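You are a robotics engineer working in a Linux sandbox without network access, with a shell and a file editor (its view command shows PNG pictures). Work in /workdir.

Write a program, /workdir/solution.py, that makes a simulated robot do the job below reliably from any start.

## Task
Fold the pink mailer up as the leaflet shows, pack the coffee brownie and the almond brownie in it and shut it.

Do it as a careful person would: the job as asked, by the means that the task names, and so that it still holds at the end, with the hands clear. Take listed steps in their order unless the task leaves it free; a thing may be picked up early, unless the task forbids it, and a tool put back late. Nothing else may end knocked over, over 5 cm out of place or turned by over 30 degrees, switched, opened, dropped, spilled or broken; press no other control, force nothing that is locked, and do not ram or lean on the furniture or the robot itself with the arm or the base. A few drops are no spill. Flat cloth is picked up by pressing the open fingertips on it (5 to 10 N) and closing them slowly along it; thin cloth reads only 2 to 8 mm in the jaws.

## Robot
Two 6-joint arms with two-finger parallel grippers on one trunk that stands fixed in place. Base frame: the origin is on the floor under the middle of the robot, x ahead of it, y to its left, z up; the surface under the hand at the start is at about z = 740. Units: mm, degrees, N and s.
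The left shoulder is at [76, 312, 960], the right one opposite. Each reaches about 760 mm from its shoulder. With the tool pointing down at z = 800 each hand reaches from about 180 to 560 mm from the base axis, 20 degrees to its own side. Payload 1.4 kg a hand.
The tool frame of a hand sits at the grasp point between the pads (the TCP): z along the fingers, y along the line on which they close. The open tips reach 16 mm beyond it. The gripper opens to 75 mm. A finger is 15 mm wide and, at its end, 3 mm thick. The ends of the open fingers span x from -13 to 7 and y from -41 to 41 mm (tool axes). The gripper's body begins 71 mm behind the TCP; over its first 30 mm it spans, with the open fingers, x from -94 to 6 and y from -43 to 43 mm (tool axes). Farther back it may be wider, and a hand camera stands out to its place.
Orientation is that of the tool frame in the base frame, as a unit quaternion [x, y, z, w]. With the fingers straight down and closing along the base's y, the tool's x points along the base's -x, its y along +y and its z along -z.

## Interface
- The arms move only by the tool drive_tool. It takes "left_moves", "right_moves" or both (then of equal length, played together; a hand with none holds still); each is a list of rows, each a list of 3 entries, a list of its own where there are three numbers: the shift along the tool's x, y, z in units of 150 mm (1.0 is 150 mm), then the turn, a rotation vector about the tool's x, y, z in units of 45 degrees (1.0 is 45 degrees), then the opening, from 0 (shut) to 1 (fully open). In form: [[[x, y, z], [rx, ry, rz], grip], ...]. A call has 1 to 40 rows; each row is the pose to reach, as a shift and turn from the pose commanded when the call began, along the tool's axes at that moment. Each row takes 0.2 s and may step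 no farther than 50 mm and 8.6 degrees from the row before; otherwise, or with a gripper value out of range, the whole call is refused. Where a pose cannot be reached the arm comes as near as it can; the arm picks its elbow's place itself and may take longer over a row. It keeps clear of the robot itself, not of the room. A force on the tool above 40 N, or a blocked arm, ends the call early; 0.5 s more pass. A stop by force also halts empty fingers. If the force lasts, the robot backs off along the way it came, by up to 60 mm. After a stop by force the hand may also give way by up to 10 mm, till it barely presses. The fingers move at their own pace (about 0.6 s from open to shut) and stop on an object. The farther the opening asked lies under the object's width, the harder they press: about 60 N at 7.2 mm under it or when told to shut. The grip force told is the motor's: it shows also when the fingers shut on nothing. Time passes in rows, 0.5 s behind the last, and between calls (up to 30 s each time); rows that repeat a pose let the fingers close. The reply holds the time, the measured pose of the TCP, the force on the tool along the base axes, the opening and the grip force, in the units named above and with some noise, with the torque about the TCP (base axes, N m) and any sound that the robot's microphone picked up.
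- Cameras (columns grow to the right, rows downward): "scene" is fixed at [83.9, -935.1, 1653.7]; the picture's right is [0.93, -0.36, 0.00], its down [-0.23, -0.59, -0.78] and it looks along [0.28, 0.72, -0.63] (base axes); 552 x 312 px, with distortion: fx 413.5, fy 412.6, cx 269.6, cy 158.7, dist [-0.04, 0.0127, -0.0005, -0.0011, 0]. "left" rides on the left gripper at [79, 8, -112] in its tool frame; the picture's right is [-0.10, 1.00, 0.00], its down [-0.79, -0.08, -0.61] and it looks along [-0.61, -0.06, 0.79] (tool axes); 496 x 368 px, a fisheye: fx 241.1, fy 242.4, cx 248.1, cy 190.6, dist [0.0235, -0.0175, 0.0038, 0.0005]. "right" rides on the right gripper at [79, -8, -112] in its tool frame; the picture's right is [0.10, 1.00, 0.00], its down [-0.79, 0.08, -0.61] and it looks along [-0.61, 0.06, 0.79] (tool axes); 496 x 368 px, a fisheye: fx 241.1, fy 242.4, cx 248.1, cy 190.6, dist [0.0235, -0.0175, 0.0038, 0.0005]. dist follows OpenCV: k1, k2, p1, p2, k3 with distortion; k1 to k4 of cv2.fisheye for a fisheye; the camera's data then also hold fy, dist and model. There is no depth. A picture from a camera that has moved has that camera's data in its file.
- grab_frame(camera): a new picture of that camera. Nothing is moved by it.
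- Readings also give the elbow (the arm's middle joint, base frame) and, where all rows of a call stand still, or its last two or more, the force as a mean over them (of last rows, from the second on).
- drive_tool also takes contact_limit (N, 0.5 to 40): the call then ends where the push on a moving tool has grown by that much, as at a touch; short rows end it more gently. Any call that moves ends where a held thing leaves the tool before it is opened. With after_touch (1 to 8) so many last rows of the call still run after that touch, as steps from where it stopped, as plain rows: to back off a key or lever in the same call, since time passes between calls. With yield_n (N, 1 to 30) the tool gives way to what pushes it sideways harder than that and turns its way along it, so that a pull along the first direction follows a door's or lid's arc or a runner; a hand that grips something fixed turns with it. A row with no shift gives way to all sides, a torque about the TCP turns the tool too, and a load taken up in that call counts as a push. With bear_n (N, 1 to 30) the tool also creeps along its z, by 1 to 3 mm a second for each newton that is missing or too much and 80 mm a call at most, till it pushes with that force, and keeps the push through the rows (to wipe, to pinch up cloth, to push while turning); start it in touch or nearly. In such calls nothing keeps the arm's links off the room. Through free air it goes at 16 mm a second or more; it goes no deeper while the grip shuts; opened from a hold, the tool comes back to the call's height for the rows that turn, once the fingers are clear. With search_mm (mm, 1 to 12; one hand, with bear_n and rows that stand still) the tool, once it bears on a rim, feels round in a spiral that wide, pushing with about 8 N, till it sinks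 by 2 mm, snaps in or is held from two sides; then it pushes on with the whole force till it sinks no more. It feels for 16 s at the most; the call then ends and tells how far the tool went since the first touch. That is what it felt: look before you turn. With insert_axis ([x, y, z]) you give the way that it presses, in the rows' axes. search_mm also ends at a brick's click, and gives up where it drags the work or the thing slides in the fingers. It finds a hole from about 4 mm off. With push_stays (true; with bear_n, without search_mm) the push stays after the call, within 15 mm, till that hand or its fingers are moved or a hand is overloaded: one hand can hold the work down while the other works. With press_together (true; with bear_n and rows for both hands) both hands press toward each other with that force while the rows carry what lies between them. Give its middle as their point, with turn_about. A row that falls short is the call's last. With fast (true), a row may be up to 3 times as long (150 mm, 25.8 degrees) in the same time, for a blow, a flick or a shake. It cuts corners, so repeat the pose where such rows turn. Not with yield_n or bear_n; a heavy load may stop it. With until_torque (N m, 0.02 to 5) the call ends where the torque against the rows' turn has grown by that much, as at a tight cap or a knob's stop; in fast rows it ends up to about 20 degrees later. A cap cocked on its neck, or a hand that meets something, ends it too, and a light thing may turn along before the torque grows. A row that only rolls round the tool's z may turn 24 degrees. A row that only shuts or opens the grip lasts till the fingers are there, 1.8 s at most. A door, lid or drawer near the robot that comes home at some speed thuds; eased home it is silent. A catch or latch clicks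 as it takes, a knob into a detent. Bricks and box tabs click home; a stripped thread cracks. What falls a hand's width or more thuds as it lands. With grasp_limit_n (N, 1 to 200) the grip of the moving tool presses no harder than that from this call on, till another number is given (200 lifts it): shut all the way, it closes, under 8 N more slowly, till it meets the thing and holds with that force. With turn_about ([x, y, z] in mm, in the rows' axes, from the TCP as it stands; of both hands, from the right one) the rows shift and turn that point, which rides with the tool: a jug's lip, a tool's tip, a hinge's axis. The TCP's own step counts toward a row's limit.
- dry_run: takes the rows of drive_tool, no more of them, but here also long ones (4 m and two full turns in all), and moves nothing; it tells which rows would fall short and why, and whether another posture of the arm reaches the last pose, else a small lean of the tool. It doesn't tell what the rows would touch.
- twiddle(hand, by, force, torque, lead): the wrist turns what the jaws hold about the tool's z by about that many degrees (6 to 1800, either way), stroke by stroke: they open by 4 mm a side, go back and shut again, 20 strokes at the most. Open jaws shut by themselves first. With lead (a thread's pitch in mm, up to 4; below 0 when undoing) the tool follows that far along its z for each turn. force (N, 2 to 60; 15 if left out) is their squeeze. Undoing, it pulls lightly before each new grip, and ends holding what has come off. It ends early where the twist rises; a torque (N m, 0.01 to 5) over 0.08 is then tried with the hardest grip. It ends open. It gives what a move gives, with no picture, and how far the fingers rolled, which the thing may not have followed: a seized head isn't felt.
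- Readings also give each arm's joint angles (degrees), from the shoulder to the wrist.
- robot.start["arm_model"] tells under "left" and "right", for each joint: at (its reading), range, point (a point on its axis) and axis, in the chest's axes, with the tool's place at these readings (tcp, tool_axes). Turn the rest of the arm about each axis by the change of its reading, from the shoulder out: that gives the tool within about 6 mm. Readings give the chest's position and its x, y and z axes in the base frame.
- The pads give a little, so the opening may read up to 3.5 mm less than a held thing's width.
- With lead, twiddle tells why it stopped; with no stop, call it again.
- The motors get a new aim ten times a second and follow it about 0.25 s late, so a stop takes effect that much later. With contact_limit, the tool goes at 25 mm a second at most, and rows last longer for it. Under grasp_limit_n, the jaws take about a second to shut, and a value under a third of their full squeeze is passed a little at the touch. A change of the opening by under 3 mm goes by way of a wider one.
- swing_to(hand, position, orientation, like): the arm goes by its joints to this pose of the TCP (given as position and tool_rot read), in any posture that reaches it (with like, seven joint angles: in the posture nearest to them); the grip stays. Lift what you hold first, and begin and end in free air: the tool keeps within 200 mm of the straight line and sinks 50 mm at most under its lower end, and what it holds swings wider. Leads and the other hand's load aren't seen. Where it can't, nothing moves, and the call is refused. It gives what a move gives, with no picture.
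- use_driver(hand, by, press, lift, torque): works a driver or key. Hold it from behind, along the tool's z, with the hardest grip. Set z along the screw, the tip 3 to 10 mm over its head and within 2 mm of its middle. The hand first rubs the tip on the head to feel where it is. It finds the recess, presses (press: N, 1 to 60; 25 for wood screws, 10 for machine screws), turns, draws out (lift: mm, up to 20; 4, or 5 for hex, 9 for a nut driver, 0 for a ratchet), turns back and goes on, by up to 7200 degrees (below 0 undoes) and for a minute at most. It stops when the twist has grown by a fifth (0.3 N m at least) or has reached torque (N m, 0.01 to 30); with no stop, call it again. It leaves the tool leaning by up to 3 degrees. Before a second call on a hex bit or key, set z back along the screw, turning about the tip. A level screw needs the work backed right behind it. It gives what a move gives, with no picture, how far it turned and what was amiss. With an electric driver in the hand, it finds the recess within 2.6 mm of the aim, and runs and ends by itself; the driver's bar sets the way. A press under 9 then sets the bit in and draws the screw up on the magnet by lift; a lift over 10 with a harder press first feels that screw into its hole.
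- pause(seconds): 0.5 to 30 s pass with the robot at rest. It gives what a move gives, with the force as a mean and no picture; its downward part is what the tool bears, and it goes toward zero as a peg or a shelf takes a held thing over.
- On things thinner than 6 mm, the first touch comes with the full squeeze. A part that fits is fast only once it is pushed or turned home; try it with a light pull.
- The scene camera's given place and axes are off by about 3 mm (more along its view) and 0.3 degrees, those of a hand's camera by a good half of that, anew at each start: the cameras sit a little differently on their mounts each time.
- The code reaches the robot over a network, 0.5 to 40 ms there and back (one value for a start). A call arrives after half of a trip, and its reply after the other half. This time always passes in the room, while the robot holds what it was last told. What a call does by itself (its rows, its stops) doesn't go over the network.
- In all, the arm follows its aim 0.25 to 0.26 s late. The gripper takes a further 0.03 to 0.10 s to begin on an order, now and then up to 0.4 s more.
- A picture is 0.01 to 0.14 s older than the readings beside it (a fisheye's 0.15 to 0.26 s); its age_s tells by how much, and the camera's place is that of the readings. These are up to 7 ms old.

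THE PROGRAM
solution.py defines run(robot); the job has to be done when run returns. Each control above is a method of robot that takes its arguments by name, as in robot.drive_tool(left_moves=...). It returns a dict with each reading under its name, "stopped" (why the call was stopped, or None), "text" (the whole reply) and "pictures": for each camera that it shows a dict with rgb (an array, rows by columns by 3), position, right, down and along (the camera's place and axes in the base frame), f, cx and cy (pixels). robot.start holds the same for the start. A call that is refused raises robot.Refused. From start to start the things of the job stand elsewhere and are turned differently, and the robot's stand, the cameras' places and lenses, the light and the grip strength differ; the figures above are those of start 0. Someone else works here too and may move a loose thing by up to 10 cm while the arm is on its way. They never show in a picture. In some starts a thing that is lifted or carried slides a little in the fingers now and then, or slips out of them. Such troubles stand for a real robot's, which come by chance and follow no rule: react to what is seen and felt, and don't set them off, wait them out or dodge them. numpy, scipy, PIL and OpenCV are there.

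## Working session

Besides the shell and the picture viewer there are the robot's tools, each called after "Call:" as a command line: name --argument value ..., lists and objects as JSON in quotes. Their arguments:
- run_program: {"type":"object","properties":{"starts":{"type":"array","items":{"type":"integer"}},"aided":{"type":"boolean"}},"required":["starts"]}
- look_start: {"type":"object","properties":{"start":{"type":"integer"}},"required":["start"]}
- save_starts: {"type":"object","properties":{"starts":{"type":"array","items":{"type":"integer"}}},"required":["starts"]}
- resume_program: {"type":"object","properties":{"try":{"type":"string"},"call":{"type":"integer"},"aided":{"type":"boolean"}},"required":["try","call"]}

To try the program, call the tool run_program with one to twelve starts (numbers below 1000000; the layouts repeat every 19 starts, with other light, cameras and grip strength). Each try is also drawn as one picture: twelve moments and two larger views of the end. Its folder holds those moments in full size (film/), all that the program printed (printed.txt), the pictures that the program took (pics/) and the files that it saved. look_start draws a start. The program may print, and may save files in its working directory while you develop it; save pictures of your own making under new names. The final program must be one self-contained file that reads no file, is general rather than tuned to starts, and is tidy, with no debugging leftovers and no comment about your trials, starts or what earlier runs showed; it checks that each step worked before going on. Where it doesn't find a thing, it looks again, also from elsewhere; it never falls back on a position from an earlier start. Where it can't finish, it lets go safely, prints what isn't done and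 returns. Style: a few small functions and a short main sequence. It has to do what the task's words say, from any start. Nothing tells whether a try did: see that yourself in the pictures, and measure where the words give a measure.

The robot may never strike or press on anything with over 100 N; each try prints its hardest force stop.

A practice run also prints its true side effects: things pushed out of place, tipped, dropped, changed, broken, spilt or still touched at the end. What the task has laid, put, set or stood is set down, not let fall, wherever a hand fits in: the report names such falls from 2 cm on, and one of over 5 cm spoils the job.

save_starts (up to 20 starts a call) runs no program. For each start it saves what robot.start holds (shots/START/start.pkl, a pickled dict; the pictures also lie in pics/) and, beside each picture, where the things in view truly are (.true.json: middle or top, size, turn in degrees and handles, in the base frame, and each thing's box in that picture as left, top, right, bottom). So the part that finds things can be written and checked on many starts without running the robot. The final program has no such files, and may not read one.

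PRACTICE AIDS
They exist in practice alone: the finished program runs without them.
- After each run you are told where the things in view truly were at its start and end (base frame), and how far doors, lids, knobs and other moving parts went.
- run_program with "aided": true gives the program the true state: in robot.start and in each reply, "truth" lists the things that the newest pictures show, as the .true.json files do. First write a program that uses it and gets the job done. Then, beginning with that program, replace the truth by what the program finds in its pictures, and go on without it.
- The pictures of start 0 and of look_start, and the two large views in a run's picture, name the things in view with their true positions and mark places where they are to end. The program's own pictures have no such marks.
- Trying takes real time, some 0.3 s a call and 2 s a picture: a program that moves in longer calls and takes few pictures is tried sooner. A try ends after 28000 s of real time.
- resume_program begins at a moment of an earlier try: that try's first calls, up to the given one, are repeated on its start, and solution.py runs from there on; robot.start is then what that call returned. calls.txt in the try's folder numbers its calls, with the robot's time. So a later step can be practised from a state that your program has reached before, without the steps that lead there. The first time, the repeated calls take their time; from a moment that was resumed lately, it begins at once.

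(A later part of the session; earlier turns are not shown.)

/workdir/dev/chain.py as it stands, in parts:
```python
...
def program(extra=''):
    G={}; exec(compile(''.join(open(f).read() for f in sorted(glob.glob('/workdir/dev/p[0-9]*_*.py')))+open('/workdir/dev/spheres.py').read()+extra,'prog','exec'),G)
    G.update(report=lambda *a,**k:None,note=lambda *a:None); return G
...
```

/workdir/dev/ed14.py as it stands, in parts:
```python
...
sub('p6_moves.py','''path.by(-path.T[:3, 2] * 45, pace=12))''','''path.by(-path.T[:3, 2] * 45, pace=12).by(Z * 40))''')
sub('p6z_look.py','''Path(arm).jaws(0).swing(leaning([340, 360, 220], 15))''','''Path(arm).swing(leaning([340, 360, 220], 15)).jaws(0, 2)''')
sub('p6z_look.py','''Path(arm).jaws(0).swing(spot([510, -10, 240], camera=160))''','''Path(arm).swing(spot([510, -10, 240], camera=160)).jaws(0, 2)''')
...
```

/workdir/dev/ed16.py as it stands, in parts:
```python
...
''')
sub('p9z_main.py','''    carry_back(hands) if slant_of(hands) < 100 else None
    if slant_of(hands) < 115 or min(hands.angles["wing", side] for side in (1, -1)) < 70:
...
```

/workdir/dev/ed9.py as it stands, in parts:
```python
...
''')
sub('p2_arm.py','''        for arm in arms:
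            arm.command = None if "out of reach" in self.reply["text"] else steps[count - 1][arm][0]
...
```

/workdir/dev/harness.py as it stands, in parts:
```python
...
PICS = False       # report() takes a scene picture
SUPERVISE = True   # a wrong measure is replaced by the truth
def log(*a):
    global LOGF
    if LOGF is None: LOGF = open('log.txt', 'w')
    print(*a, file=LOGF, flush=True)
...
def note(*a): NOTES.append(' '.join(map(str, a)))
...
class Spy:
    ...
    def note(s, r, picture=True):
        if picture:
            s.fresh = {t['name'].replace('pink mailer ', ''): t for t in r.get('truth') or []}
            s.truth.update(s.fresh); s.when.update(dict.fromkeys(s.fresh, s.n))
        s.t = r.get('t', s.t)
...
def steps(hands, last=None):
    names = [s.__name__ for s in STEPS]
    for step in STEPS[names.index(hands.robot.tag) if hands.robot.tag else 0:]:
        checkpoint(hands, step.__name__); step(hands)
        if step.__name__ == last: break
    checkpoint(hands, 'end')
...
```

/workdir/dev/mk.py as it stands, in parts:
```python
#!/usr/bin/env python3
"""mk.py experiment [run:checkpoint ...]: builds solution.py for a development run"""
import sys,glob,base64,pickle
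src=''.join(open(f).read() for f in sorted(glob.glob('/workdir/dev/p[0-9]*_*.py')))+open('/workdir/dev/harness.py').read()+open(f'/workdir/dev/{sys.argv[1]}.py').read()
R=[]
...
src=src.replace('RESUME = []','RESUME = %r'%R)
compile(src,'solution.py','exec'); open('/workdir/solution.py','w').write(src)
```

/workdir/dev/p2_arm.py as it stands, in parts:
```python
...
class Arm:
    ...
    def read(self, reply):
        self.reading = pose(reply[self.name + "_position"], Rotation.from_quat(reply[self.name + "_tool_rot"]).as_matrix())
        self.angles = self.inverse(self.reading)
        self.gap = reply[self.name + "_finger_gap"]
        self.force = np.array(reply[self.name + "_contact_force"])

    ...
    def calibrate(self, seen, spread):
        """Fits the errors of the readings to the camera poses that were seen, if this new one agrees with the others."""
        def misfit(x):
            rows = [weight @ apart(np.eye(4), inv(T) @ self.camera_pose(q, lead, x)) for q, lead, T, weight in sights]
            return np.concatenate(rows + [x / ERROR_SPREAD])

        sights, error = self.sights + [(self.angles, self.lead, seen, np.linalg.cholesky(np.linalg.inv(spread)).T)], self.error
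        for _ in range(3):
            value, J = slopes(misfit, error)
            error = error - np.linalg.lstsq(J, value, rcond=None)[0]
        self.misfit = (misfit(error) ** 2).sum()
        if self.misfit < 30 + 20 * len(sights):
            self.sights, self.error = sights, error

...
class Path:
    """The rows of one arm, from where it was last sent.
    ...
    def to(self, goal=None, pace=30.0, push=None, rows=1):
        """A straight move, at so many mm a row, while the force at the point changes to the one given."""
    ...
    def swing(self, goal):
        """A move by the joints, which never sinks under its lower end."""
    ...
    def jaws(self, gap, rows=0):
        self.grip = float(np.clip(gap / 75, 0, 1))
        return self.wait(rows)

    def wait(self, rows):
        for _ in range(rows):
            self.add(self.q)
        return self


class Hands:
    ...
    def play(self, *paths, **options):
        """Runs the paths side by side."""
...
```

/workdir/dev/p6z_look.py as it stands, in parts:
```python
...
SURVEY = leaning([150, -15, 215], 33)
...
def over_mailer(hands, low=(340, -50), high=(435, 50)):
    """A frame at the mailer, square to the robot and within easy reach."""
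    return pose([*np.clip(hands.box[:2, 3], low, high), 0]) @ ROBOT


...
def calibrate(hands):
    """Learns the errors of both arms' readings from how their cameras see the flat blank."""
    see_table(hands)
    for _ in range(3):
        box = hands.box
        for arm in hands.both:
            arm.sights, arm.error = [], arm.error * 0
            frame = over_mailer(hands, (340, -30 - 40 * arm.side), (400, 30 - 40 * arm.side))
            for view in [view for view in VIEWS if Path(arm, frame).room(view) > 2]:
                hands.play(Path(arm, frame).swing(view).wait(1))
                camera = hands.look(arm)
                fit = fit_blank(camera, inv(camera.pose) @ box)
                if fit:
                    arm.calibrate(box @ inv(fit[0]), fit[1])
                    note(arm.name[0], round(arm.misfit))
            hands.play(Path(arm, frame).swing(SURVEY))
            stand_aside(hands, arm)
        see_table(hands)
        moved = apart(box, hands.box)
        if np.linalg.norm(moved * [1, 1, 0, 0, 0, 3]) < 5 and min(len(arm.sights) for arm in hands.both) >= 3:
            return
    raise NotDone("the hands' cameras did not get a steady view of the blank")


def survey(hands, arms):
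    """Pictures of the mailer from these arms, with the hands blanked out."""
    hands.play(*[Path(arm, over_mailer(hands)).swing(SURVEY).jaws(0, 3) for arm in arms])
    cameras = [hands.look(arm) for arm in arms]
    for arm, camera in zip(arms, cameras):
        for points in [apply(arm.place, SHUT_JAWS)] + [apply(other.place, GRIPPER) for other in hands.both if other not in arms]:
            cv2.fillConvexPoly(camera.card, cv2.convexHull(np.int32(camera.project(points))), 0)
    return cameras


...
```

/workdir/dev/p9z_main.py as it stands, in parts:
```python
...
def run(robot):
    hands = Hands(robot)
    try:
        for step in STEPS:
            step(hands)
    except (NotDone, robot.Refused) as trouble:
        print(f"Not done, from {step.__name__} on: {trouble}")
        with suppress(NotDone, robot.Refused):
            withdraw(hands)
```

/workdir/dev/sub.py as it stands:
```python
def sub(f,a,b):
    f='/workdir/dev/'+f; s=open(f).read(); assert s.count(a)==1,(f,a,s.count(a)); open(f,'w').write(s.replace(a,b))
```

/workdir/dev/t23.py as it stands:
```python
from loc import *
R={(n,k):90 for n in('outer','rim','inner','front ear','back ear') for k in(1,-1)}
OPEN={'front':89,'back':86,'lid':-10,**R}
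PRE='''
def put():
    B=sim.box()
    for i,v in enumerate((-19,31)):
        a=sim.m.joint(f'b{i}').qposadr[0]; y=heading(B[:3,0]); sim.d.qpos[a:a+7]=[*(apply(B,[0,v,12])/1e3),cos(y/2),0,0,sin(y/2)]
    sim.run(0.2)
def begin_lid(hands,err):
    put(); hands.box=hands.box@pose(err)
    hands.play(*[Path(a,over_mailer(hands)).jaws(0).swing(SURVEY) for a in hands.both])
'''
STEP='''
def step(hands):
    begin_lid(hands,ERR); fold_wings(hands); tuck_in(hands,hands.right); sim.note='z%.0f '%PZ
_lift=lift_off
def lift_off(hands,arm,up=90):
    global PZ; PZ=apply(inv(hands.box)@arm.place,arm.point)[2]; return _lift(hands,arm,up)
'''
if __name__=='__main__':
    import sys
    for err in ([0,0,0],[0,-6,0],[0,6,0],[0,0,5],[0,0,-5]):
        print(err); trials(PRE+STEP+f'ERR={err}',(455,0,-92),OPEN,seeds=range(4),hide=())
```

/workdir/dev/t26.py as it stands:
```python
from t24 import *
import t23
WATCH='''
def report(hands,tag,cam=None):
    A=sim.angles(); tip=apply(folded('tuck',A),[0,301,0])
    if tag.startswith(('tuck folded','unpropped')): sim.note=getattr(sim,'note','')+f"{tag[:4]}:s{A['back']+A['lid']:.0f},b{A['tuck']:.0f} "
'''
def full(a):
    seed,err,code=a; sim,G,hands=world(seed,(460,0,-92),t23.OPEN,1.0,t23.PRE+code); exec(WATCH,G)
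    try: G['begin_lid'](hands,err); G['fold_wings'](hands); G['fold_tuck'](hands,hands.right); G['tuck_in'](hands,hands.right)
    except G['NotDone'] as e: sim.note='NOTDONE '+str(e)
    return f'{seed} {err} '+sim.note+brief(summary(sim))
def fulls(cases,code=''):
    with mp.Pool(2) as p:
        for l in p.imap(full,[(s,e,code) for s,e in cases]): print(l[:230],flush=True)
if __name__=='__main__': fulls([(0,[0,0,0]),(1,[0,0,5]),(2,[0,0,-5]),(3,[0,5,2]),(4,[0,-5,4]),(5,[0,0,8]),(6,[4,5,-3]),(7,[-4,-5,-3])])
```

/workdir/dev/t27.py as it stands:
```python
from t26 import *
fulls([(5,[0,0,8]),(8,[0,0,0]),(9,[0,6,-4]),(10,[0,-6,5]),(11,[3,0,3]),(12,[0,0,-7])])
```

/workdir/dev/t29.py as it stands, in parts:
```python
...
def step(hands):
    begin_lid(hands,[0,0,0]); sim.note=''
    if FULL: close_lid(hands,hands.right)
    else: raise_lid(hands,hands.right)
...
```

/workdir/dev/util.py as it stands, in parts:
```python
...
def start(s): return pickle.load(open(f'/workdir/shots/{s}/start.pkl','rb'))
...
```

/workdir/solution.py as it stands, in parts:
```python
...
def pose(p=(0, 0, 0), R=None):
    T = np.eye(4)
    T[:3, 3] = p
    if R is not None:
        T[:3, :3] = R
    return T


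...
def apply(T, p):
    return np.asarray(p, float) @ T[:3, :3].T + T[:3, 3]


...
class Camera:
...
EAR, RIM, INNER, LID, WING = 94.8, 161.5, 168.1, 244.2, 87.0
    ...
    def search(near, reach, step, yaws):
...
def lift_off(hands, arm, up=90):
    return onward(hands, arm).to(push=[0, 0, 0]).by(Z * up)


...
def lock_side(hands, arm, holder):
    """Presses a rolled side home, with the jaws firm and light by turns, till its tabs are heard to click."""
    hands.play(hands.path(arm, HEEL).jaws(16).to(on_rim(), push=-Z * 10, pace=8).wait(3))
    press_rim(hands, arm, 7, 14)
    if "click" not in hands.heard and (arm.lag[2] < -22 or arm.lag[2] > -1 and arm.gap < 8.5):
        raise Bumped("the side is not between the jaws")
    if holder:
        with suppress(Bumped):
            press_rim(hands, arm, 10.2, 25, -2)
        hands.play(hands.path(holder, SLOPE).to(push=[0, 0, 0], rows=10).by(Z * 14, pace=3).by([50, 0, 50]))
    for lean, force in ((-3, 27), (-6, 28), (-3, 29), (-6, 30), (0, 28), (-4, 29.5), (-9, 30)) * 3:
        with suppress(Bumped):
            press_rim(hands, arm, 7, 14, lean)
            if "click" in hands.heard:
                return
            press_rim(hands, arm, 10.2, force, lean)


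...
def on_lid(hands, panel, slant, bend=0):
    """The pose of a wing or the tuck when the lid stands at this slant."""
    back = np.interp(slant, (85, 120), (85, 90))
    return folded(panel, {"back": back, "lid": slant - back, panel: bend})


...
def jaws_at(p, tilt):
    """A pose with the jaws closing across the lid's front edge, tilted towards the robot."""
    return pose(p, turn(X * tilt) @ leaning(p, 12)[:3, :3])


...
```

```bash
cd /workdir/dev; cat > ed18.py <<'E'
from sub import sub
sub('p6z_look.py','''    hands.play(*[Path(arm, over_mailer(hands)).swing(SURVEY).jaws(0, 3) for arm in arms])
''','''    with suppress(Bumped):
        hands.play(*[Path(arm, over_mailer(hands)).swing(SURVEY).jaws(0, 3) for arm in arms])
''')
sub('p9z_main.py','''    except (NotDone, robot.Refused) as trouble:
        print(f"Not done, from {step.__name__} on: {trouble}")
        with suppress(NotDone, robot.Refused):
''','''    except Exception as trouble:
        print(f"Not done, from {step.__name__} on: {trouble}")
        with suppress(robot.Refused):
''')
sub('p2_arm.py','''        self.misfit = (misfit(error) ** 2).sum()
        if self.misfit < 30 + 20 * len(sights):
''','''        note(self.name[0], round((misfit(error) ** 2).sum()))
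        if (misfit(error) ** 2).sum() < 30 + 20 * len(sights):
''')
sub('p6z_look.py','''                    note(arm.name[0], round(arm.misfit))
''','')
sub('harness.py','SUPERVISE = True ','SUPERVISE = False')
E
python3 ed18.py; cat > all_s.py <<'E'
plain_tuck_in = tuck_in
def tuck_in(hands, arm):
    """in some starts the first attempt is spoilt on purpose, to try the second"""
    if not getattr(hands, 'spoilt', 0) and round(hands.robot.start['left_position'][0] * 10) % 4 == 0:
        hands.spoilt = 1; log('SPOILT'); print('first tuck spoilt on purpose')
        path = hands.path(arm)
        for slant, gap, tilt in ((136, 50, 8), (140, 72, -6), (155, 72, -6), (170, 72, -1), (177, 72, -6), (183, 72, -8)):
            far = apply(on_lid(hands, "tuck", slant), [10, LID - 43, -2])
            path.jaws(gap).to(jaws_at(far, tilt) @ pose(Y * gap / 2), push=-Z * 3.5, pace=7)
        hands.play(path.to(push=-Z * 7).wait(2)); hands.play(lift_off(hands, arm, 60))
    else:
        plain_tuck_in(hands, arm)
def experiment(hands):
    steps(hands)
E
cat > final.py <<'E'
#!/usr/bin/env python3
"""builds the finished solution.py: the pieces without the lines that only log"""
import glob,re,sys
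src=''.join(open(f).read() for f in sorted(glob.glob('/workdir/dev/p[0-9]*_*.py')))
src='\n'.join(l for l in src.split('\n') if not re.match(r'\s*(report|note)\(',l)).rstrip()+'\n'
src=re.sub(r'\n+(# -{20,} )',r'\n\n\n\1',src)
assert not re.search(r'report|note\(|truth',src); compile(src,'solution.py','exec')
open(sys.argv[1] if sys.argv[1:] else '/workdir/solution.py','w').write(src); print(len(src.split('\n')),'lines')
E
python3 final.py /tmp/final.py; python3 -m pyflakes /tmp/final.py 2>&1 | head; python3 chain.py 1 2 4 6 11 14 16 3; python3 - <<'E'
from t27 import *
E
python3 mk.py all_s; mkdir -p ../old/dev_0030; cp p*_*.py harness.py ../old/dev_0030/
```

```text
1625 lines
python3.13: No module named pyflakes
1 F770 t749

2 F704 t737

4 F716 t725

6 F822 t728

11 F708 t728

14 F768 t745

16 F817 t740

3 F654 t738
   clear_table t48 limit=-7@set_down:3.10/13
5 [0, 0, 8] tuck:s146,b-72 unpr:s143,b-72 F=86 B=86 lid=53 tuck=-72 | moved -45,45,24   t61 told21 | r_finger>Rwing:38 l_finger>Lwing:32 l_finger>tuck:24 l_finger>Lrim:18 r_finger>lid:2 r_finger>tuck:16
8 [0, 0, 0] tuck:s157,b-88 unpr:s153,b-52 F=86 B=86 lid=58 tuck=-52 | moved -49,74,29   t64 limit-7 told15 | r_finger>Rwing:26 l_finger>Lwing:59 l_finger>tuck:36 l_finger>lid:7 l_finger>Louter:9 r_finger>tuck:11 r_finger>Rrim:5 l_
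9 [0, 6, -4] tuck:s100,b-142 unpr:s108,b-104 F=86 B=87 lid=10 tuck=-87 | moved -57,-38,-14   t63 told18 | l_finger>Lwing:44 r_finger>Rwing:23 l_finger>tuck:31 l_finger>lid:6 l_finger>Lrim:14 r_finger>tuck:30 l_finger>Linner:13 r_f
10 [0, -6, 5] tuck:s149,b-101 unpr:s144,b-78 F=86 B=86 lid=59 tuck=-78 | moved -52,39,19   t61 told20 | r_finger>Rwing:34 l_finger>Lwing:44 l_finger>tuck:30 l_finger>Lrim:20 r_finger>tuck:18 r_finger>lid:9
11 [3, 0, 3] tuck:s106,b-150 unpr:s112,b-112 F=86 B=89 lid=12 tuck=-79 | moved -154,-2,-15   t62 told17 | l_finger>Lwing:31 r_finger>Rwing:31 l_finger>tuck:29 l_finger>lid:4 l_finger>Lrim:18 r_finger>tuck:21 l_finger>Linner:4 l_bo
12 [0, 0, -7] tuck:s156,b-45 unpr:s154,b-41 F=86 B=86 lid=74 tuck=-42 | moved -71,83,40   t62 told15 | r_finger>Rwing:26 l_finger>Lwing:38 l_body>tuck:8 l_finger>tuck:32 l_finger>lid:8 l_finger>Louter:14 l_finger>table:12 r_finger
```

```bash
cd /workdir/dev; sed -i "s/G\['fold_wings'\](hands); G\['fold_tuck'\](hands,hands.right); G\['tuck_in'\](hands,hands.right)/G['close_lid'](hands,hands.right)/" t26.py; python3 -c "
from t26 import *
fulls([(5,[0,0,8]),(8,[0,0,0]),(10,[0,-6,5]),(9,[0,6,-4])])" | cut -c1-150
```

```text
5 [0, 0, 8] tuck:s138,b103 unpr:s141,b94 F=86 B=90 lid=86 tuck=38 | moved -13,29,12   t66 told22 | l_finger>Lwing:21 r_finger>Rwing:20 r_finger>tuck:1
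8 [0, 0, 0] tuck:s130,b151 unpr:s130,b151 F=86 B=88 lid=91 tuck=88 | moved -1,4,2   t69 limit-7 told20 | r_finger>Rwing:16 l_finger>Lwing:16 r_finger>
10 [0, -6, 5] tuck:s134,b138 unpr:s134,b137 F=86 B=86 lid=91 tuck=87 | moved -7,12,5   t66 told21 | r_finger>Rwing:18 l_finger>Lwing:17 r_finger>tuck:
9 [0, 6, -4] tuck:s128,b154 unpr:s128,b153 F=86 B=87 lid=91 tuck=88 | moved -1,5,2   t66 told22 | l_finger>Lwing:15 r_finger>Rwing:16 r_finger>tuck:7 
```

Call:
run_program --starts '[19,20,21,23,24,25,26,28,30,31,33,35]' --aided true

```text
start 19: the program ran to its end; ended at 1082 s after 513 calls; force stops 0; side effects: none; picture: runs/053_start19/film.png
truly, at the start (base frame, mm): pink mailer middle [400.0, 2.0, 741.0], turned -54.0 degrees; coffee brownie middle [579.0, 377.0, 750.0], turned 87.0 degrees; pink mailer inside top [404.0, 4.0, 743.0], turned -54.0 degrees; almond brownie middle [368.0, -315.0, 750.0], turned -88.0 degrees; pink mailer front wall middle [325.0, -53.0, 741.0], turned to 0.0 degrees (shut 90.0, open 0.0); pink mailer right front ear middle [398.0, -151.0, 741.0], turned to -0.0 degrees (shut 90.0, open 0.0); pink mailer left inner wall middle [284.0, 163.0, 741.0], turned to 0.0 degrees (shut 90.0, open 0.0); pink mailer left wall top middle [304.0, 135.0, 741.0], turned to 0.0 degrees (shut 90.0, open 0.0); pink mailer left outer wall middle [324.0, 107.0, 741.0], turned to 0.0 degrees (shut 90.0, open 0.0); pink mailer left front ear middle [254.0, 47.0, 741.0], turned to -0.0 degrees (shut 90.0, open 0.0); pink mailer right outer wall middle [476.0, -104.0, 741.0], turned to 0.0 degrees (shut 90.0, open 0.0); pink mailer left back ear middle [403.0, 155.0, 741.0], turned to 0.0 degrees (shut 90.0, open 0.0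); pink mailer right wall top middle [497.0, -132.0, 741.0], turned to 0.0 degrees (shut 90.0, open 0.0); pink mailer right inner wall middle [517.0, -160.0, 741.0], turned to 0.0 degrees (shut 90.0, open 0.0); pink mailer back wall middle [476.0, 56.0, 741.0], turned to -0.0 degrees (shut 90.0, open 0.0); pink mailer left lid wing middle [486.0, 200.0, 741.0], turned to 0.0 degrees (shut 90.0, open 0.0)
truly, at the end (base frame, mm): pink mailer middle [440.0, 11.0, 741.0], turned -80.0 degrees; coffee brownie middle [422.0, 13.0, 753.0], turned 101.0 degrees; pink mailer inside top [444.0, 12.0, 743.0], turned -80.0 degrees; almond brownie middle [473.0, 16.0, 753.0], turned 99.0 degrees; pink mailer left lid wing middle [494.0, 133.0, 865.0], turned to -0.4 degrees (shut 90.0, open 0.0); pink mailer right lid wing middle [533.0, -84.0, 865.0], turned to 1.0 degrees (shut 90.0, open 0.0); pink mailer left wall top middle [423.0, 105.0, 804.0], turned to 90.6 degrees (shut 90.0, open 0.0); pink mailer left outer wall middle [422.0, 108.0, 773.0], turned to 89.5 degrees (shut 90.0, open 0.0); pink mailer left front ear middle [388.0, 99.0, 773.0], turned to 89.5 degrees (shut 90.0, open 0.0); pink mailer left inner wall middle [423.0, 101.0, 773.0], turned to 88.8 degrees (shut 90.0, open 0.0); pink mailer right wall top middle [457.0, -82.0, 805.0], turned to 90.3 degrees (shut 90.0, open 0.0); pink mailer left back ear middle [459.0, 112.0, 774.0], turned to 89.5 degrees (shut 90.0, open 0.0); pink mailer right outer wall middle [457.0, -86.0, 773.0], turned to 89.5 degrees (shut 90.0, open 0.0); pink mailer right front ear middle [422.0, -89.0, 773.0], turned to 89.5 degrees (shut 90.0, open 0.0); pink mailer right back ear middle [493.0, -76.0, 774.0], turned to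 89.5 degrees (shut 90.0, open 0.0); pink mailer right inner wall middle [456.0, -79.0, 773.0], turned to 89.0 degrees (shut 90.0, open 0.0)
truly, parts that move: pink mailer front wall turns from 90 (shut) to 0 (open) degrees: 0 at the start, 0 to 141.1 on the way, 87.5 at the end; pink mailer right front ear turns from 90 (shut) to 0 (open) degrees: -0 at the start, -12.7 to 172 on the way, 89.5 at the end; pink mailer left inner wall turns from 90 (shut) to 0 (open) degrees: 0 at the start, 0 to 101.6 on the way, 88.8 at the end; pink mailer left wall top turns from 90 (shut) to 0 (open) degrees: 0 at the start, -2.1 to 90.6 on the way, 90.6 at the end; pink mailer left outer wall turns from 90 (shut) to 0 (open) degrees: 0 at the start, -0.2 to 90.5 on the way, 89.5 at the end; pink mailer left front ear turns from 90 (shut) to 0 (open) degrees: -0 at the start, -12.7 to 172 on the way, 89.5 at the end; pink mailer right outer wall turns from 90 (shut) to 0 (open) degrees: 0 at the start, -0.3 to 90.4 on the way, 89.5 at the end; pink mailer left back ear turns from 90 (shut) to 0 (open) degrees: 0 at the start, -1.4 to 168.8 on the way, 89.5 at the end
NotDone('the coffee brownie was not found')

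start 20: the program ran to its end; ended at 1409 s after 695 calls; force stops 0; side effects: none; picture: runs/053_start20/film.png
truly, at the start (base frame, mm): pink mailer middle [492.0, 26.0, 741.0], turned 150.0 degrees; coffee brownie middle [476.0, 357.0, 750.0], turned -124.0 degrees; pink mailer inside top [490.0, 22.0, 743.0], turned 150.0 degrees; almond brownie middle [454.0, -319.0, 750.0], turned -42.0 degrees; pink mailer right inner wall middle [319.0, 125.0, 741.0], turned to 0.0 degrees (shut 90.0, open 0.0); pink mailer right wall top middle [349.0, 108.0, 741.0], turned to 0.0 degrees (shut 90.0, open 0.0); pink mailer right back ear middle [340.0, 7.0, 741.0], turned to 0.0 degrees (shut 90.0, open 0.0); pink mailer right outer wall middle [379.0, 90.0, 741.0], turned to 0.0 degrees (shut 90.0, open 0.0); pink mailer right lid wing middle [304.0, -80.0, 741.0], turned to 0.0 degrees (shut 90.0, open 0.0); pink mailer right front ear middle [432.0, 166.0, 741.0], turned to -0.0 degrees (shut 90.0, open 0.0); pink mailer tuck flap middle [356.0, -210.0, 741.0], turned to -0.0 degrees (shut 90.0, open 0.0); pink mailer back wall middle [445.0, -55.0, 741.0], turned to -0.0 degrees (shut 90.0, open 0.0); pink mailer lid middle [400.0, -134.0, 741.0], turned to -0.0 degrees (shut 90.0, open 0.0); pink mailer front wall middle [538.0, 106.0, 741.0], turned to 0.0 degrees (shut 90.0, open 0.0); pink mailer left lid wing middle [495.0, -190.0, 741.0], turned to 0.0 degrees (shut 90.0, open 0.0)
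truly, at the end (base frame, mm): pink mailer middle [417.0, -31.0, 741.0], turned -79.0 degrees; coffee brownie middle [397.0, -32.0, 753.0], turned 102.0 degrees; pink mailer inside top [421.0, -30.0, 743.0], turned -79.0 degrees; almond brownie middle [452.0, -28.0, 753.0], turned 99.0 degrees; pink mailer left lid wing middle [426.0, 77.0, 858.0], turned to 42.7 degrees (shut 90.0, open 0.0); pink mailer right lid wing middle [467.0, -128.0, 859.0], turned to 39.9 degrees (shut 90.0, open 0.0); pink mailer tuck flap middle [419.0, -31.0, 907.0], turned to 97.8 degrees (shut 90.0, open 0.0); pink mailer left wall top middle [399.0, 63.0, 804.0], turned to 93.6 degrees (shut 90.0, open 0.0); pink mailer right wall top middle [435.0, -124.0, 804.0], turned to 93.7 degrees (shut 90.0, open 0.0); pink mailer lid middle [461.0, -22.0, 862.0], turned to 17.2 degrees (shut 90.0, open 0.0); pink mailer left outer wall middle [399.0, 66.0, 773.0], turned to 89.6 degrees (shut 90.0, open 0.0); pink mailer right front ear middle [400.0, -131.0, 774.0], turned to 89.5 degrees (shut 90.0, open 0.0); pink mailer left inner wall middle [400.0, 59.0, 773.0], turned to 85.8 degrees (shut 90.0, open 0.0); pink mailer right outer wall middle [436.0, -128.0, 773.0], turned to 89.6 degrees (shut 90.0, open 0.0); pink mailer left front ear middle [363.0, 56.0, 774.0], turned to 89.5 degrees (shut 90.0, open 0.0); pink mailer right inner wall middle [435.0, -121.0, 773.0], turned to 85.6 degrees (shut 90.0, open 0.0)
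truly, parts that move: pink mailer right inner wall turns from 90 (shut) to 0 (open) degrees: 0 at the start, 0 to 139.9 on the way, 85.6 at the end; pink mailer right wall top turns from 90 (shut) to 0 (open) degrees: 0 at the start, -1.6 to 94.9 on the way, 93.7 at the end; pink mailer right back ear turns from 90 (shut) to 0 (open) degrees: 0 at the start, -0.9 to 172 on the way, 89.5 at the end; pink mailer right outer wall turns from 90 (shut) to 0 (open) degrees: 0 at the start, -0.1 to 90.5 on the way, 89.6 at the end; pink mailer right lid wing turns from 90 (shut) to 0 (open) degrees: 0 at the start, -2.2 to 92.4 on the way, 39.9 at the end; pink mailer right front ear turns from 90 (shut) to 0 (open) degrees: -0 at the start, -15.6 to 172 on the way, 89.5 at the end; pink mailer tuck flap turns from 90 (shut) to 0 (open) degrees: -0 at the start, -1.4 to 159.6 on the way, 97.8 at the end; pink mailer back wall turns from 90 (shut) to 0 (open) degrees: -0 at the start, -0 to 134.8 on the way, 89.5 at the end
NotDone('the lid is not shut with its tuck inside')

start 21: the program ran to its end; ended at 1268 s after 576 calls; force stops 0; side effects: none; picture: runs/053_start21/film.png
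truly, at the start (base frame, mm): pink mailer middle [471.0, 151.0, 741.0], turned -177.0 degrees; coffee brownie middle [480.0, 472.0, 750.0], turned -114.0 degrees; pink mailer inside top [471.0, 147.0, 743.0], turned -177.0 degrees; almond brownie middle [557.0, -247.0, 750.0], turned -86.0 degrees; pink mailer tuck flap middle [485.0, -121.0, 741.0], turned to -0.0 degrees (shut 90.0, open 0.0); pink mailer right front ear middle [343.0, 236.0, 741.0], turned to -0.0 degrees (shut 90.0, open 0.0); pink mailer front wall middle [466.0, 244.0, 741.0], turned to 0.0 degrees (shut 90.0, open 0.0)
truly, at the end (base frame, mm): pink mailer middle [509.0, -19.0, 741.0], turned -92.0 degrees; coffee brownie middle [491.0, -8.0, 753.0], turned 90.0 degrees; pink mailer inside top [513.0, -19.0, 743.0], turned -92.0 degrees; almond brownie middle [544.0, -26.0, 753.0], turned 89.0 degrees; pink mailer right lid wing middle [540.0, -123.0, 860.0], turned to 46.5 degrees (shut 90.0, open 0.0); pink mailer left lid wing middle [544.0, 81.0, 859.0], turned to 53.5 degrees (shut 90.0, open 0.0); pink mailer tuck flap middle [518.0, -19.0, 914.0], turned to 90.1 degrees (shut 90.0, open 0.0); pink mailer right wall top middle [506.0, -114.0, 805.0], turned to 79.6 degrees (shut 90.0, open 0.0); pink mailer left wall top middle [511.0, 76.0, 805.0], turned to 83.0 degrees (shut 90.0, open 0.0); pink mailer right front ear middle [469.0, -113.0, 774.0], turned to 89.5 degrees (shut 90.0, open 0.0); pink mailer left front ear middle [474.0, 77.0, 774.0], turned to 89.5 degrees (shut 90.0, open 0.0); pink mailer right outer wall middle [506.0, -117.0, 773.0], turned to 89.6 degrees (shut 90.0, open 0.0); pink mailer right inner wall middle [506.0, -110.0, 775.0], turned to 99.6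 degrees (shut 90.0, open 0.0); pink mailer left outer wall middle [511.0, 80.0, 773.0], turned to 89.6 degrees (shut 90.0, open 0.0); pink mailer left inner wall middle [511.0, 73.0, 774.0], turned to 96.3 degrees (shut 90.0, open 0.0); pink mailer lid middle [560.0, -20.0, 863.0], turned to 16.6 degrees (shut 90.0, open 0.0)
truly, parts that move: pink mailer tuck flap turns from 90 (shut) to 0 (open) degrees: -0 at the start, -1.3 to 155.3 on the way, 90.1 at the end; pink mailer right front ear turns from 90 (shut) to 0 (open) degrees: -0 at the start, -12.3 to 168.6 on the way, 89.5 at the end; pink mailer front wall turns from 90 (shut) to 0 (open) degrees: 0 at the start, 0 to 141 on the way, 84 at the end; pink mailer right inner wall turns from 90 (shut) to 0 (open) degrees: 0 at the start, 0 to 139.3 on the way, 99.6 at the end; pink mailer right wall top turns from 90 (shut) to 0 (open) degrees: 0 at the start, -1.9 to 80.2 on the way, 79.6 at the end; pink mailer right outer wall turns from 90 (shut) to 0 (open) degrees: 0 at the start, -0.3 to 90.5 on the way, 89.6 at the end; pink mailer right back ear turns from 90 (shut) to 0 (open) degrees: 0 at the start, -2.5 to 172 on the way, 89.5 at the end; pink mailer back wall turns from 90 (shut) to 0 (open) degrees: -0 at the start, -0 to 135.5 on the way, 87 at the end
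first tuck spoilt on purpose
NotDone('the lid is not shut with its tuck inside')

start 23: the program ran to its end; ended at 1133 s after 511 calls; force stops 0; side effects: none; picture: runs/053_start23/film.png
truly, at the start (base frame, mm): pink mailer middle [408.0, -47.0, 741.0], turned -69.0 degrees; coffee brownie middle [520.0, 332.0, 750.0], turned -178.0 degrees; pink mailer inside top [412.0, -46.0, 743.0], turned -69.0 degrees; almond brownie middle [397.0, -311.0, 750.0], turned -173.0 degrees; pink mailer front wall middle [321.0, -80.0, 741.0], turned to 0.0 degrees (shut 90.0, open 0.0); pink mailer left front ear middle [278.0, 35.0, 741.0], turned to -0.0 degrees (shut 90.0, open 0.0); pink mailer right front ear middle [366.0, -194.0, 741.0], turned to -0.0 degrees (shut 90.0, open 0.0); pink mailer left outer wall middle [361.0, 74.0, 741.0], turned to 0.0 degrees (shut 90.0, open 0.0); pink mailer right outer wall middle [454.0, -169.0, 741.0], turned to 0.0 degrees (shut 90.0, open 0.0); pink mailer left wall top middle [349.0, 107.0, 741.0], turned to 0.0 degrees (shut 90.0, open 0.0); pink mailer right wall top middle [467.0, -201.0, 741.0], turned to 0.0 degrees (shut 90.0, open 0.0); pink mailer back wall middle [495.0, -14.0, 741.0], turned to -0.0 degrees (shut 90.0, open 0.0); pink mailer left inner wall middle [337.0, 139.0, 741.0], turned to 0.0 degrees (shut 90.0, open 0.0); pink mailer right inner wall middle [479.0, -233.0, 741.0], turned to 0.0 degrees (shut 90.0, open 0.0); pink mailer left back ear middle [450.0, 100.0, 741.0], turned to 0.0 degrees (shut 90.0, open 0.0); pink mailer right back ear middle [537.0, -129.0, 741.0], turned to 0.0 degrees (shut 90.0, open 0.0)
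truly, at the end (base frame, mm): pink mailer middle [445.0, -12.0, 741.0], turned -98.0 degrees; pink mailer right wall top middle [432.0, -106.0, 805.0], turned to 84.5 degrees (shut 90.0, open 0.0); pink mailer left wall top middle [457.0, 83.0, 805.0], turned to 89.7 degrees (shut 90.0, open 0.0); pink mailer right lid wing middle [437.0, -99.0, 779.0], turned to 89.0 degrees (shut 90.0, open 0.0); pink mailer right outer wall middle [432.0, -109.0, 773.0], turned to 89.6 degrees (shut 90.0, open 0.0); pink mailer right inner wall middle [433.0, -102.0, 774.0], turned to 94.8 degrees (shut 90.0, open 0.0); pink mailer right front ear middle [396.0, -101.0, 774.0], turned to 89.5 degrees (shut 90.0, open 0.0); pink mailer left front ear middle [421.0, 87.0, 774.0], turned to 89.5 degrees (shut 90.0, open 0.0); pink mailer left lid wing middle [460.0, 74.0, 779.0], turned to 89.0 degrees (shut 90.0, open 0.0); pink mailer left outer wall middle [458.0, 86.0, 773.0], turned to 89.5 degrees (shut 90.0, open 0.0); pink mailer left inner wall middle [457.0, 79.0, 774.0], turned to 89.6 degrees (shut 90.0, open 0.0); pink mailer lid middle [449.0, -12.0, 803.0], turned to 93.6 degrees (shut 90.0, open 0.0); pink mailer tuck flap middle [391.0, -5.0, 773.0], turned to 91.8 degrees (shut 90.0, open 0.0); pink mailer front wall middle [381.0, -3.0, 773.0], turned to 84.6 degrees (shut 90.0, open 0.0); pink mailer back wall middle [507.0, -20.0, 773.0], turned to 87.9 degrees (shut 90.0, open 0.0); leaflet middle [816.0, -17.0, 873.0], turned -91.0 degrees
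truly, parts that move: pink mailer front wall turns from 90 (shut) to 0 (open) degrees: 0 at the start, 0 to 141.4 on the way, 84.6 at the end; pink mailer left front ear turns from 90 (shut) to 0 (open) degrees: -0 at the start, -13.4 to 168.5 on the way, 89.5 at the end; pink mailer right front ear turns from 90 (shut) to 0 (open) degrees: -0 at the start, -13.4 to 171.4 on the way, 89.5 at the end; pink mailer left outer wall turns from 90 (shut) to 0 (open) degrees: 0 at the start, -0.1 to 90.6 on the way, 89.5 at the end; pink mailer right outer wall turns from 90 (shut) to 0 (open) degrees: 0 at the start, -0.1 to 90.4 on the way, 89.6 at the end; pink mailer left wall top turns from 90 (shut) to 0 (open) degrees: 0 at the start, -1.5 to 90.1 on the way, 89.7 at the end; pink mailer right wall top turns from 90 (shut) to 0 (open) degrees: 0 at the start, -1.6 to 84.8 on the way, 84.5 at the end; pink mailer back wall turns from 90 (shut) to 0 (open) degrees: -0 at the start, -0 to 132.5 on the way, 87.9 at the end

start 24: the program ran to its end; ended at 2047 s after 976 calls; force stops 3, the hardest at 40 N; side effects: none; picture: runs/053_start24/film.png
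truly, at the start (base frame, mm): pink mailer middle [449.0, 18.0, 741.0], turned 162.0 degrees; coffee brownie middle [590.0, 251.0, 750.0], turned -153.0 degrees; pink mailer inside top [448.0, 15.0, 743.0], turned 162.0 degrees; almond brownie middle [445.0, -410.0, 750.0], turned 100.0 degrees; pink mailer tuck flap middle [364.0, -240.0, 741.0], turned to -0.0 degrees (shut 90.0, open 0.0); pink mailer lid middle [391.0, -157.0, 741.0], turned to -0.0 degrees (shut 90.0, open 0.0); pink mailer right lid wing middle [286.0, -123.0, 741.0], turned to 0.0 degrees (shut 90.0, open 0.0); pink mailer back wall middle [420.0, -70.0, 741.0], turned to -0.0 degrees (shut 90.0, open 0.0); pink mailer left lid wing middle [496.0, -192.0, 741.0], turned to 0.0 degrees (shut 90.0, open 0.0); pink mailer right back ear middle [304.0, -30.0, 741.0], turned to 0.0 degrees (shut 90.0, open 0.0); pink mailer left back ear middle [537.0, -107.0, 741.0], turned to 0.0 degrees (shut 90.0, open 0.0); pink mailer right outer wall middle [326.0, 59.0, 741.0], turned to -0.0 degrees (shut 90.0, open 0.0); pink mailer right wall top middle [293.0, 70.0, 741.0], turned to 0.0 degrees (shut 90.0, open 0.0); pink mailer right inner wall middle [260.0, 81.0, 741.0], turned to -0.0 degrees (shut 90.0, open 0.0); pink mailer left outer wall middle [573.0, -23.0, 741.0], turned to 0.0 degrees (shut 90.0, open 0.0); pink mailer left wall top middle [606.0, -34.0, 741.0], turned to 0.0 degrees (shut 90.0, open 0.0)
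truly, at the end (base frame, mm): pink mailer middle [452.0, 15.0, 742.0], turned -103.0 degrees; coffee brownie middle [383.0, 451.0, 750.0], turned -179.0 degrees; pink mailer inside top [455.0, 14.0, 743.0], turned -103.0 degrees; almond brownie middle [383.0, -439.0, 750.0], turned -180.0 degrees; pink mailer right lid wing middle [504.0, -110.0, 864.0], turned to -0.9 degrees (shut 90.0, open 0.0); pink mailer left lid wing middle [553.0, 105.0, 864.0], turned to -0.6 degrees (shut 90.0, open 0.0); pink mailer right wall top middle [431.0, -78.0, 805.0], turned to 89.1 degrees (shut 90.0, open 0.0); pink mailer tuck flap middle [544.0, -6.0, 950.0], turned to -0.0 degrees (shut 90.0, open 0.0); pink mailer left front ear middle [427.0, 143.0, 773.0], turned to 26.4 degrees (shut 90.0, open 0.0); pink mailer right outer wall middle [430.0, -81.0, 773.0], turned to 89.5 degrees (shut 90.0, open 0.0); pink mailer lid middle [528.0, -3.0, 863.0], turned to -5.1 degrees (shut 90.0, open 0.0); pink mailer right inner wall middle [432.0, -74.0, 774.0], turned to 90.3 degrees (shut 90.0, open 0.0); pink mailer right back ear middle [467.0, -86.0, 774.0], turned to 89.5 degrees (shut 90.0, open 0.0); pink mailer right front ear middle [395.0, -70.0, 774.0], turned to 89.5 degrees (shut 90.0, open 0.0); pink mailer left inner wall middle [494.0, 203.0, 763.0], turned to -0.2 degrees (shut 90.0, open 0.0); pink mailer left back ear middle [508.0, 97.0, 774.0], turned to 94.3 degrees (shut 90.0, open 0.0)
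truly, parts that move: pink mailer tuck flap turns from 90 (shut) to 0 (open) degrees: -0 at the start, -1 to -0 on the way, -0 at the end; pink mailer lid turns from 90 (shut) to 0 (open) degrees: -0 at the start, -19 to 1.6 on the way, -5.1 at the end; pink mailer right lid wing turns from 90 (shut) to 0 (open) degrees: 0 at the start, -3.2 to 1.5 on the way, -0.9 at the end; pink mailer back wall turns from 90 (shut) to 0 (open) degrees: -0 at the start, -0 to 111.6 on the way, 84.5 at the end; pink mailer left lid wing turns from 90 (shut) to 0 (open) degrees: 0 at the start, -0.9 to 0.2 on the way, -0.6 at the end; pink mailer right back ear turns from 90 (shut) to 0 (open) degrees: 0 at the start, -4.5 to 172 on the way, 89.5 at the end; pink mailer left back ear turns from 90 (shut) to 0 (open) degrees: 0 at the start, 0 to 166.9 on the way, 94.3 at the end; pink mailer right outer wall turns from 90 (shut) to 0 (open) degrees: -0 at the start, -0.7 to 91 on the way, 89.5 at the end
NotDone('the left side wall did not click home')

start 25: the program ran to its end; ended at 1234 s after 558 calls; force stops 0; side effects: none; picture: runs/053_start25/film.png
truly, at the start (base frame, mm): pink mailer middle [459.0, 5.0, 741.0], turned -90.0 degrees; coffee brownie middle [455.0, 380.0, 750.0], turned -159.0 degrees; pink mailer inside top [463.0, 5.0, 743.0], turned -90.0 degrees; almond brownie middle [607.0, -328.0, 750.0], turned -67.0 degrees; pink mailer left front ear middle [368.0, 128.0, 741.0], turned to -0.0 degrees (shut 90.0, open 0.0); pink mailer left wall top middle [460.0, 170.0, 741.0], turned to 0.0 degrees (shut 90.0, open 0.0); pink mailer left outer wall middle [459.0, 135.0, 741.0], turned to 0.0 degrees (shut 90.0, open 0.0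); pink mailer left inner wall middle [460.0, 204.0, 741.0], turned to 0.0 degrees (shut 90.0, open 0.0); pink mailer front wall middle [366.0, 6.0, 741.0], turned to 0.0 degrees (shut 90.0, open 0.0); pink mailer left back ear middle [551.0, 127.0, 741.0], turned to 0.0 degrees (shut 90.0, open 0.0); pink mailer right front ear middle [366.0, -117.0, 741.0], turned to -0.0 degrees (shut 90.0, open 0.0); pink mailer back wall middle [552.0, 5.0, 741.0], turned to -0.0 degrees (shut 90.0, open 0.0); pink mailer right inner wall middle [458.0, -194.0, 741.0], turned to 0.0 degrees (shut 90.0, open 0.0); pink mailer right outer wall middle [458.0, -125.0, 741.0], turned to 0.0 degrees (shut 90.0, open 0.0); pink mailer right wall top middle [458.0, -160.0, 741.0], turned to 0.0 degrees (shut 90.0, open 0.0); pink mailer left lid wing middle [645.0, 115.0, 741.0], turned to 0.0 degrees (shut 90.0, open 0.0)
truly, at the end (base frame, mm): pink mailer middle [449.0, 5.0, 741.0], turned -90.0 degrees; pink mailer left wall top middle [449.0, 100.0, 805.0], turned to 78.8 degrees (shut 90.0, open 0.0); pink mailer right wall top middle [449.0, -90.0, 805.0], turned to 82.3 degrees (shut 90.0, open 0.0); pink mailer left lid wing middle [452.0, 92.0, 780.0], turned to 89.0 degrees (shut 90.0, open 0.0); pink mailer left front ear middle [411.0, 100.0, 774.0], turned to 89.5 degrees (shut 90.0, open 0.0); pink mailer left outer wall middle [449.0, 103.0, 773.0], turned to 89.6 degrees (shut 90.0, open 0.0); pink mailer left inner wall middle [449.0, 96.0, 775.0], turned to 100.4 degrees (shut 90.0, open 0.0); pink mailer right lid wing middle [452.0, -82.0, 780.0], turned to 89.0 degrees (shut 90.0, open 0.0); pink mailer right front ear middle [412.0, -90.0, 774.0], turned to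 89.5 degrees (shut 90.0, open 0.0); pink mailer right outer wall middle [449.0, -94.0, 773.0], turned to 89.6 degrees (shut 90.0, open 0.0); pink mailer right inner wall middle [449.0, -87.0, 774.0], turned to 97.0 degrees (shut 90.0, open 0.0); pink mailer lid middle [452.0, 5.0, 803.0], turned to 93.1 degrees (shut 90.0, open 0.0); pink mailer front wall middle [384.0, 5.0, 773.0], turned to 84.0 degrees (shut 90.0, open 0.0); pink mailer back wall middle [511.0, 5.0, 773.0], turned to 88.4 degrees (shut 90.0, open 0.0)
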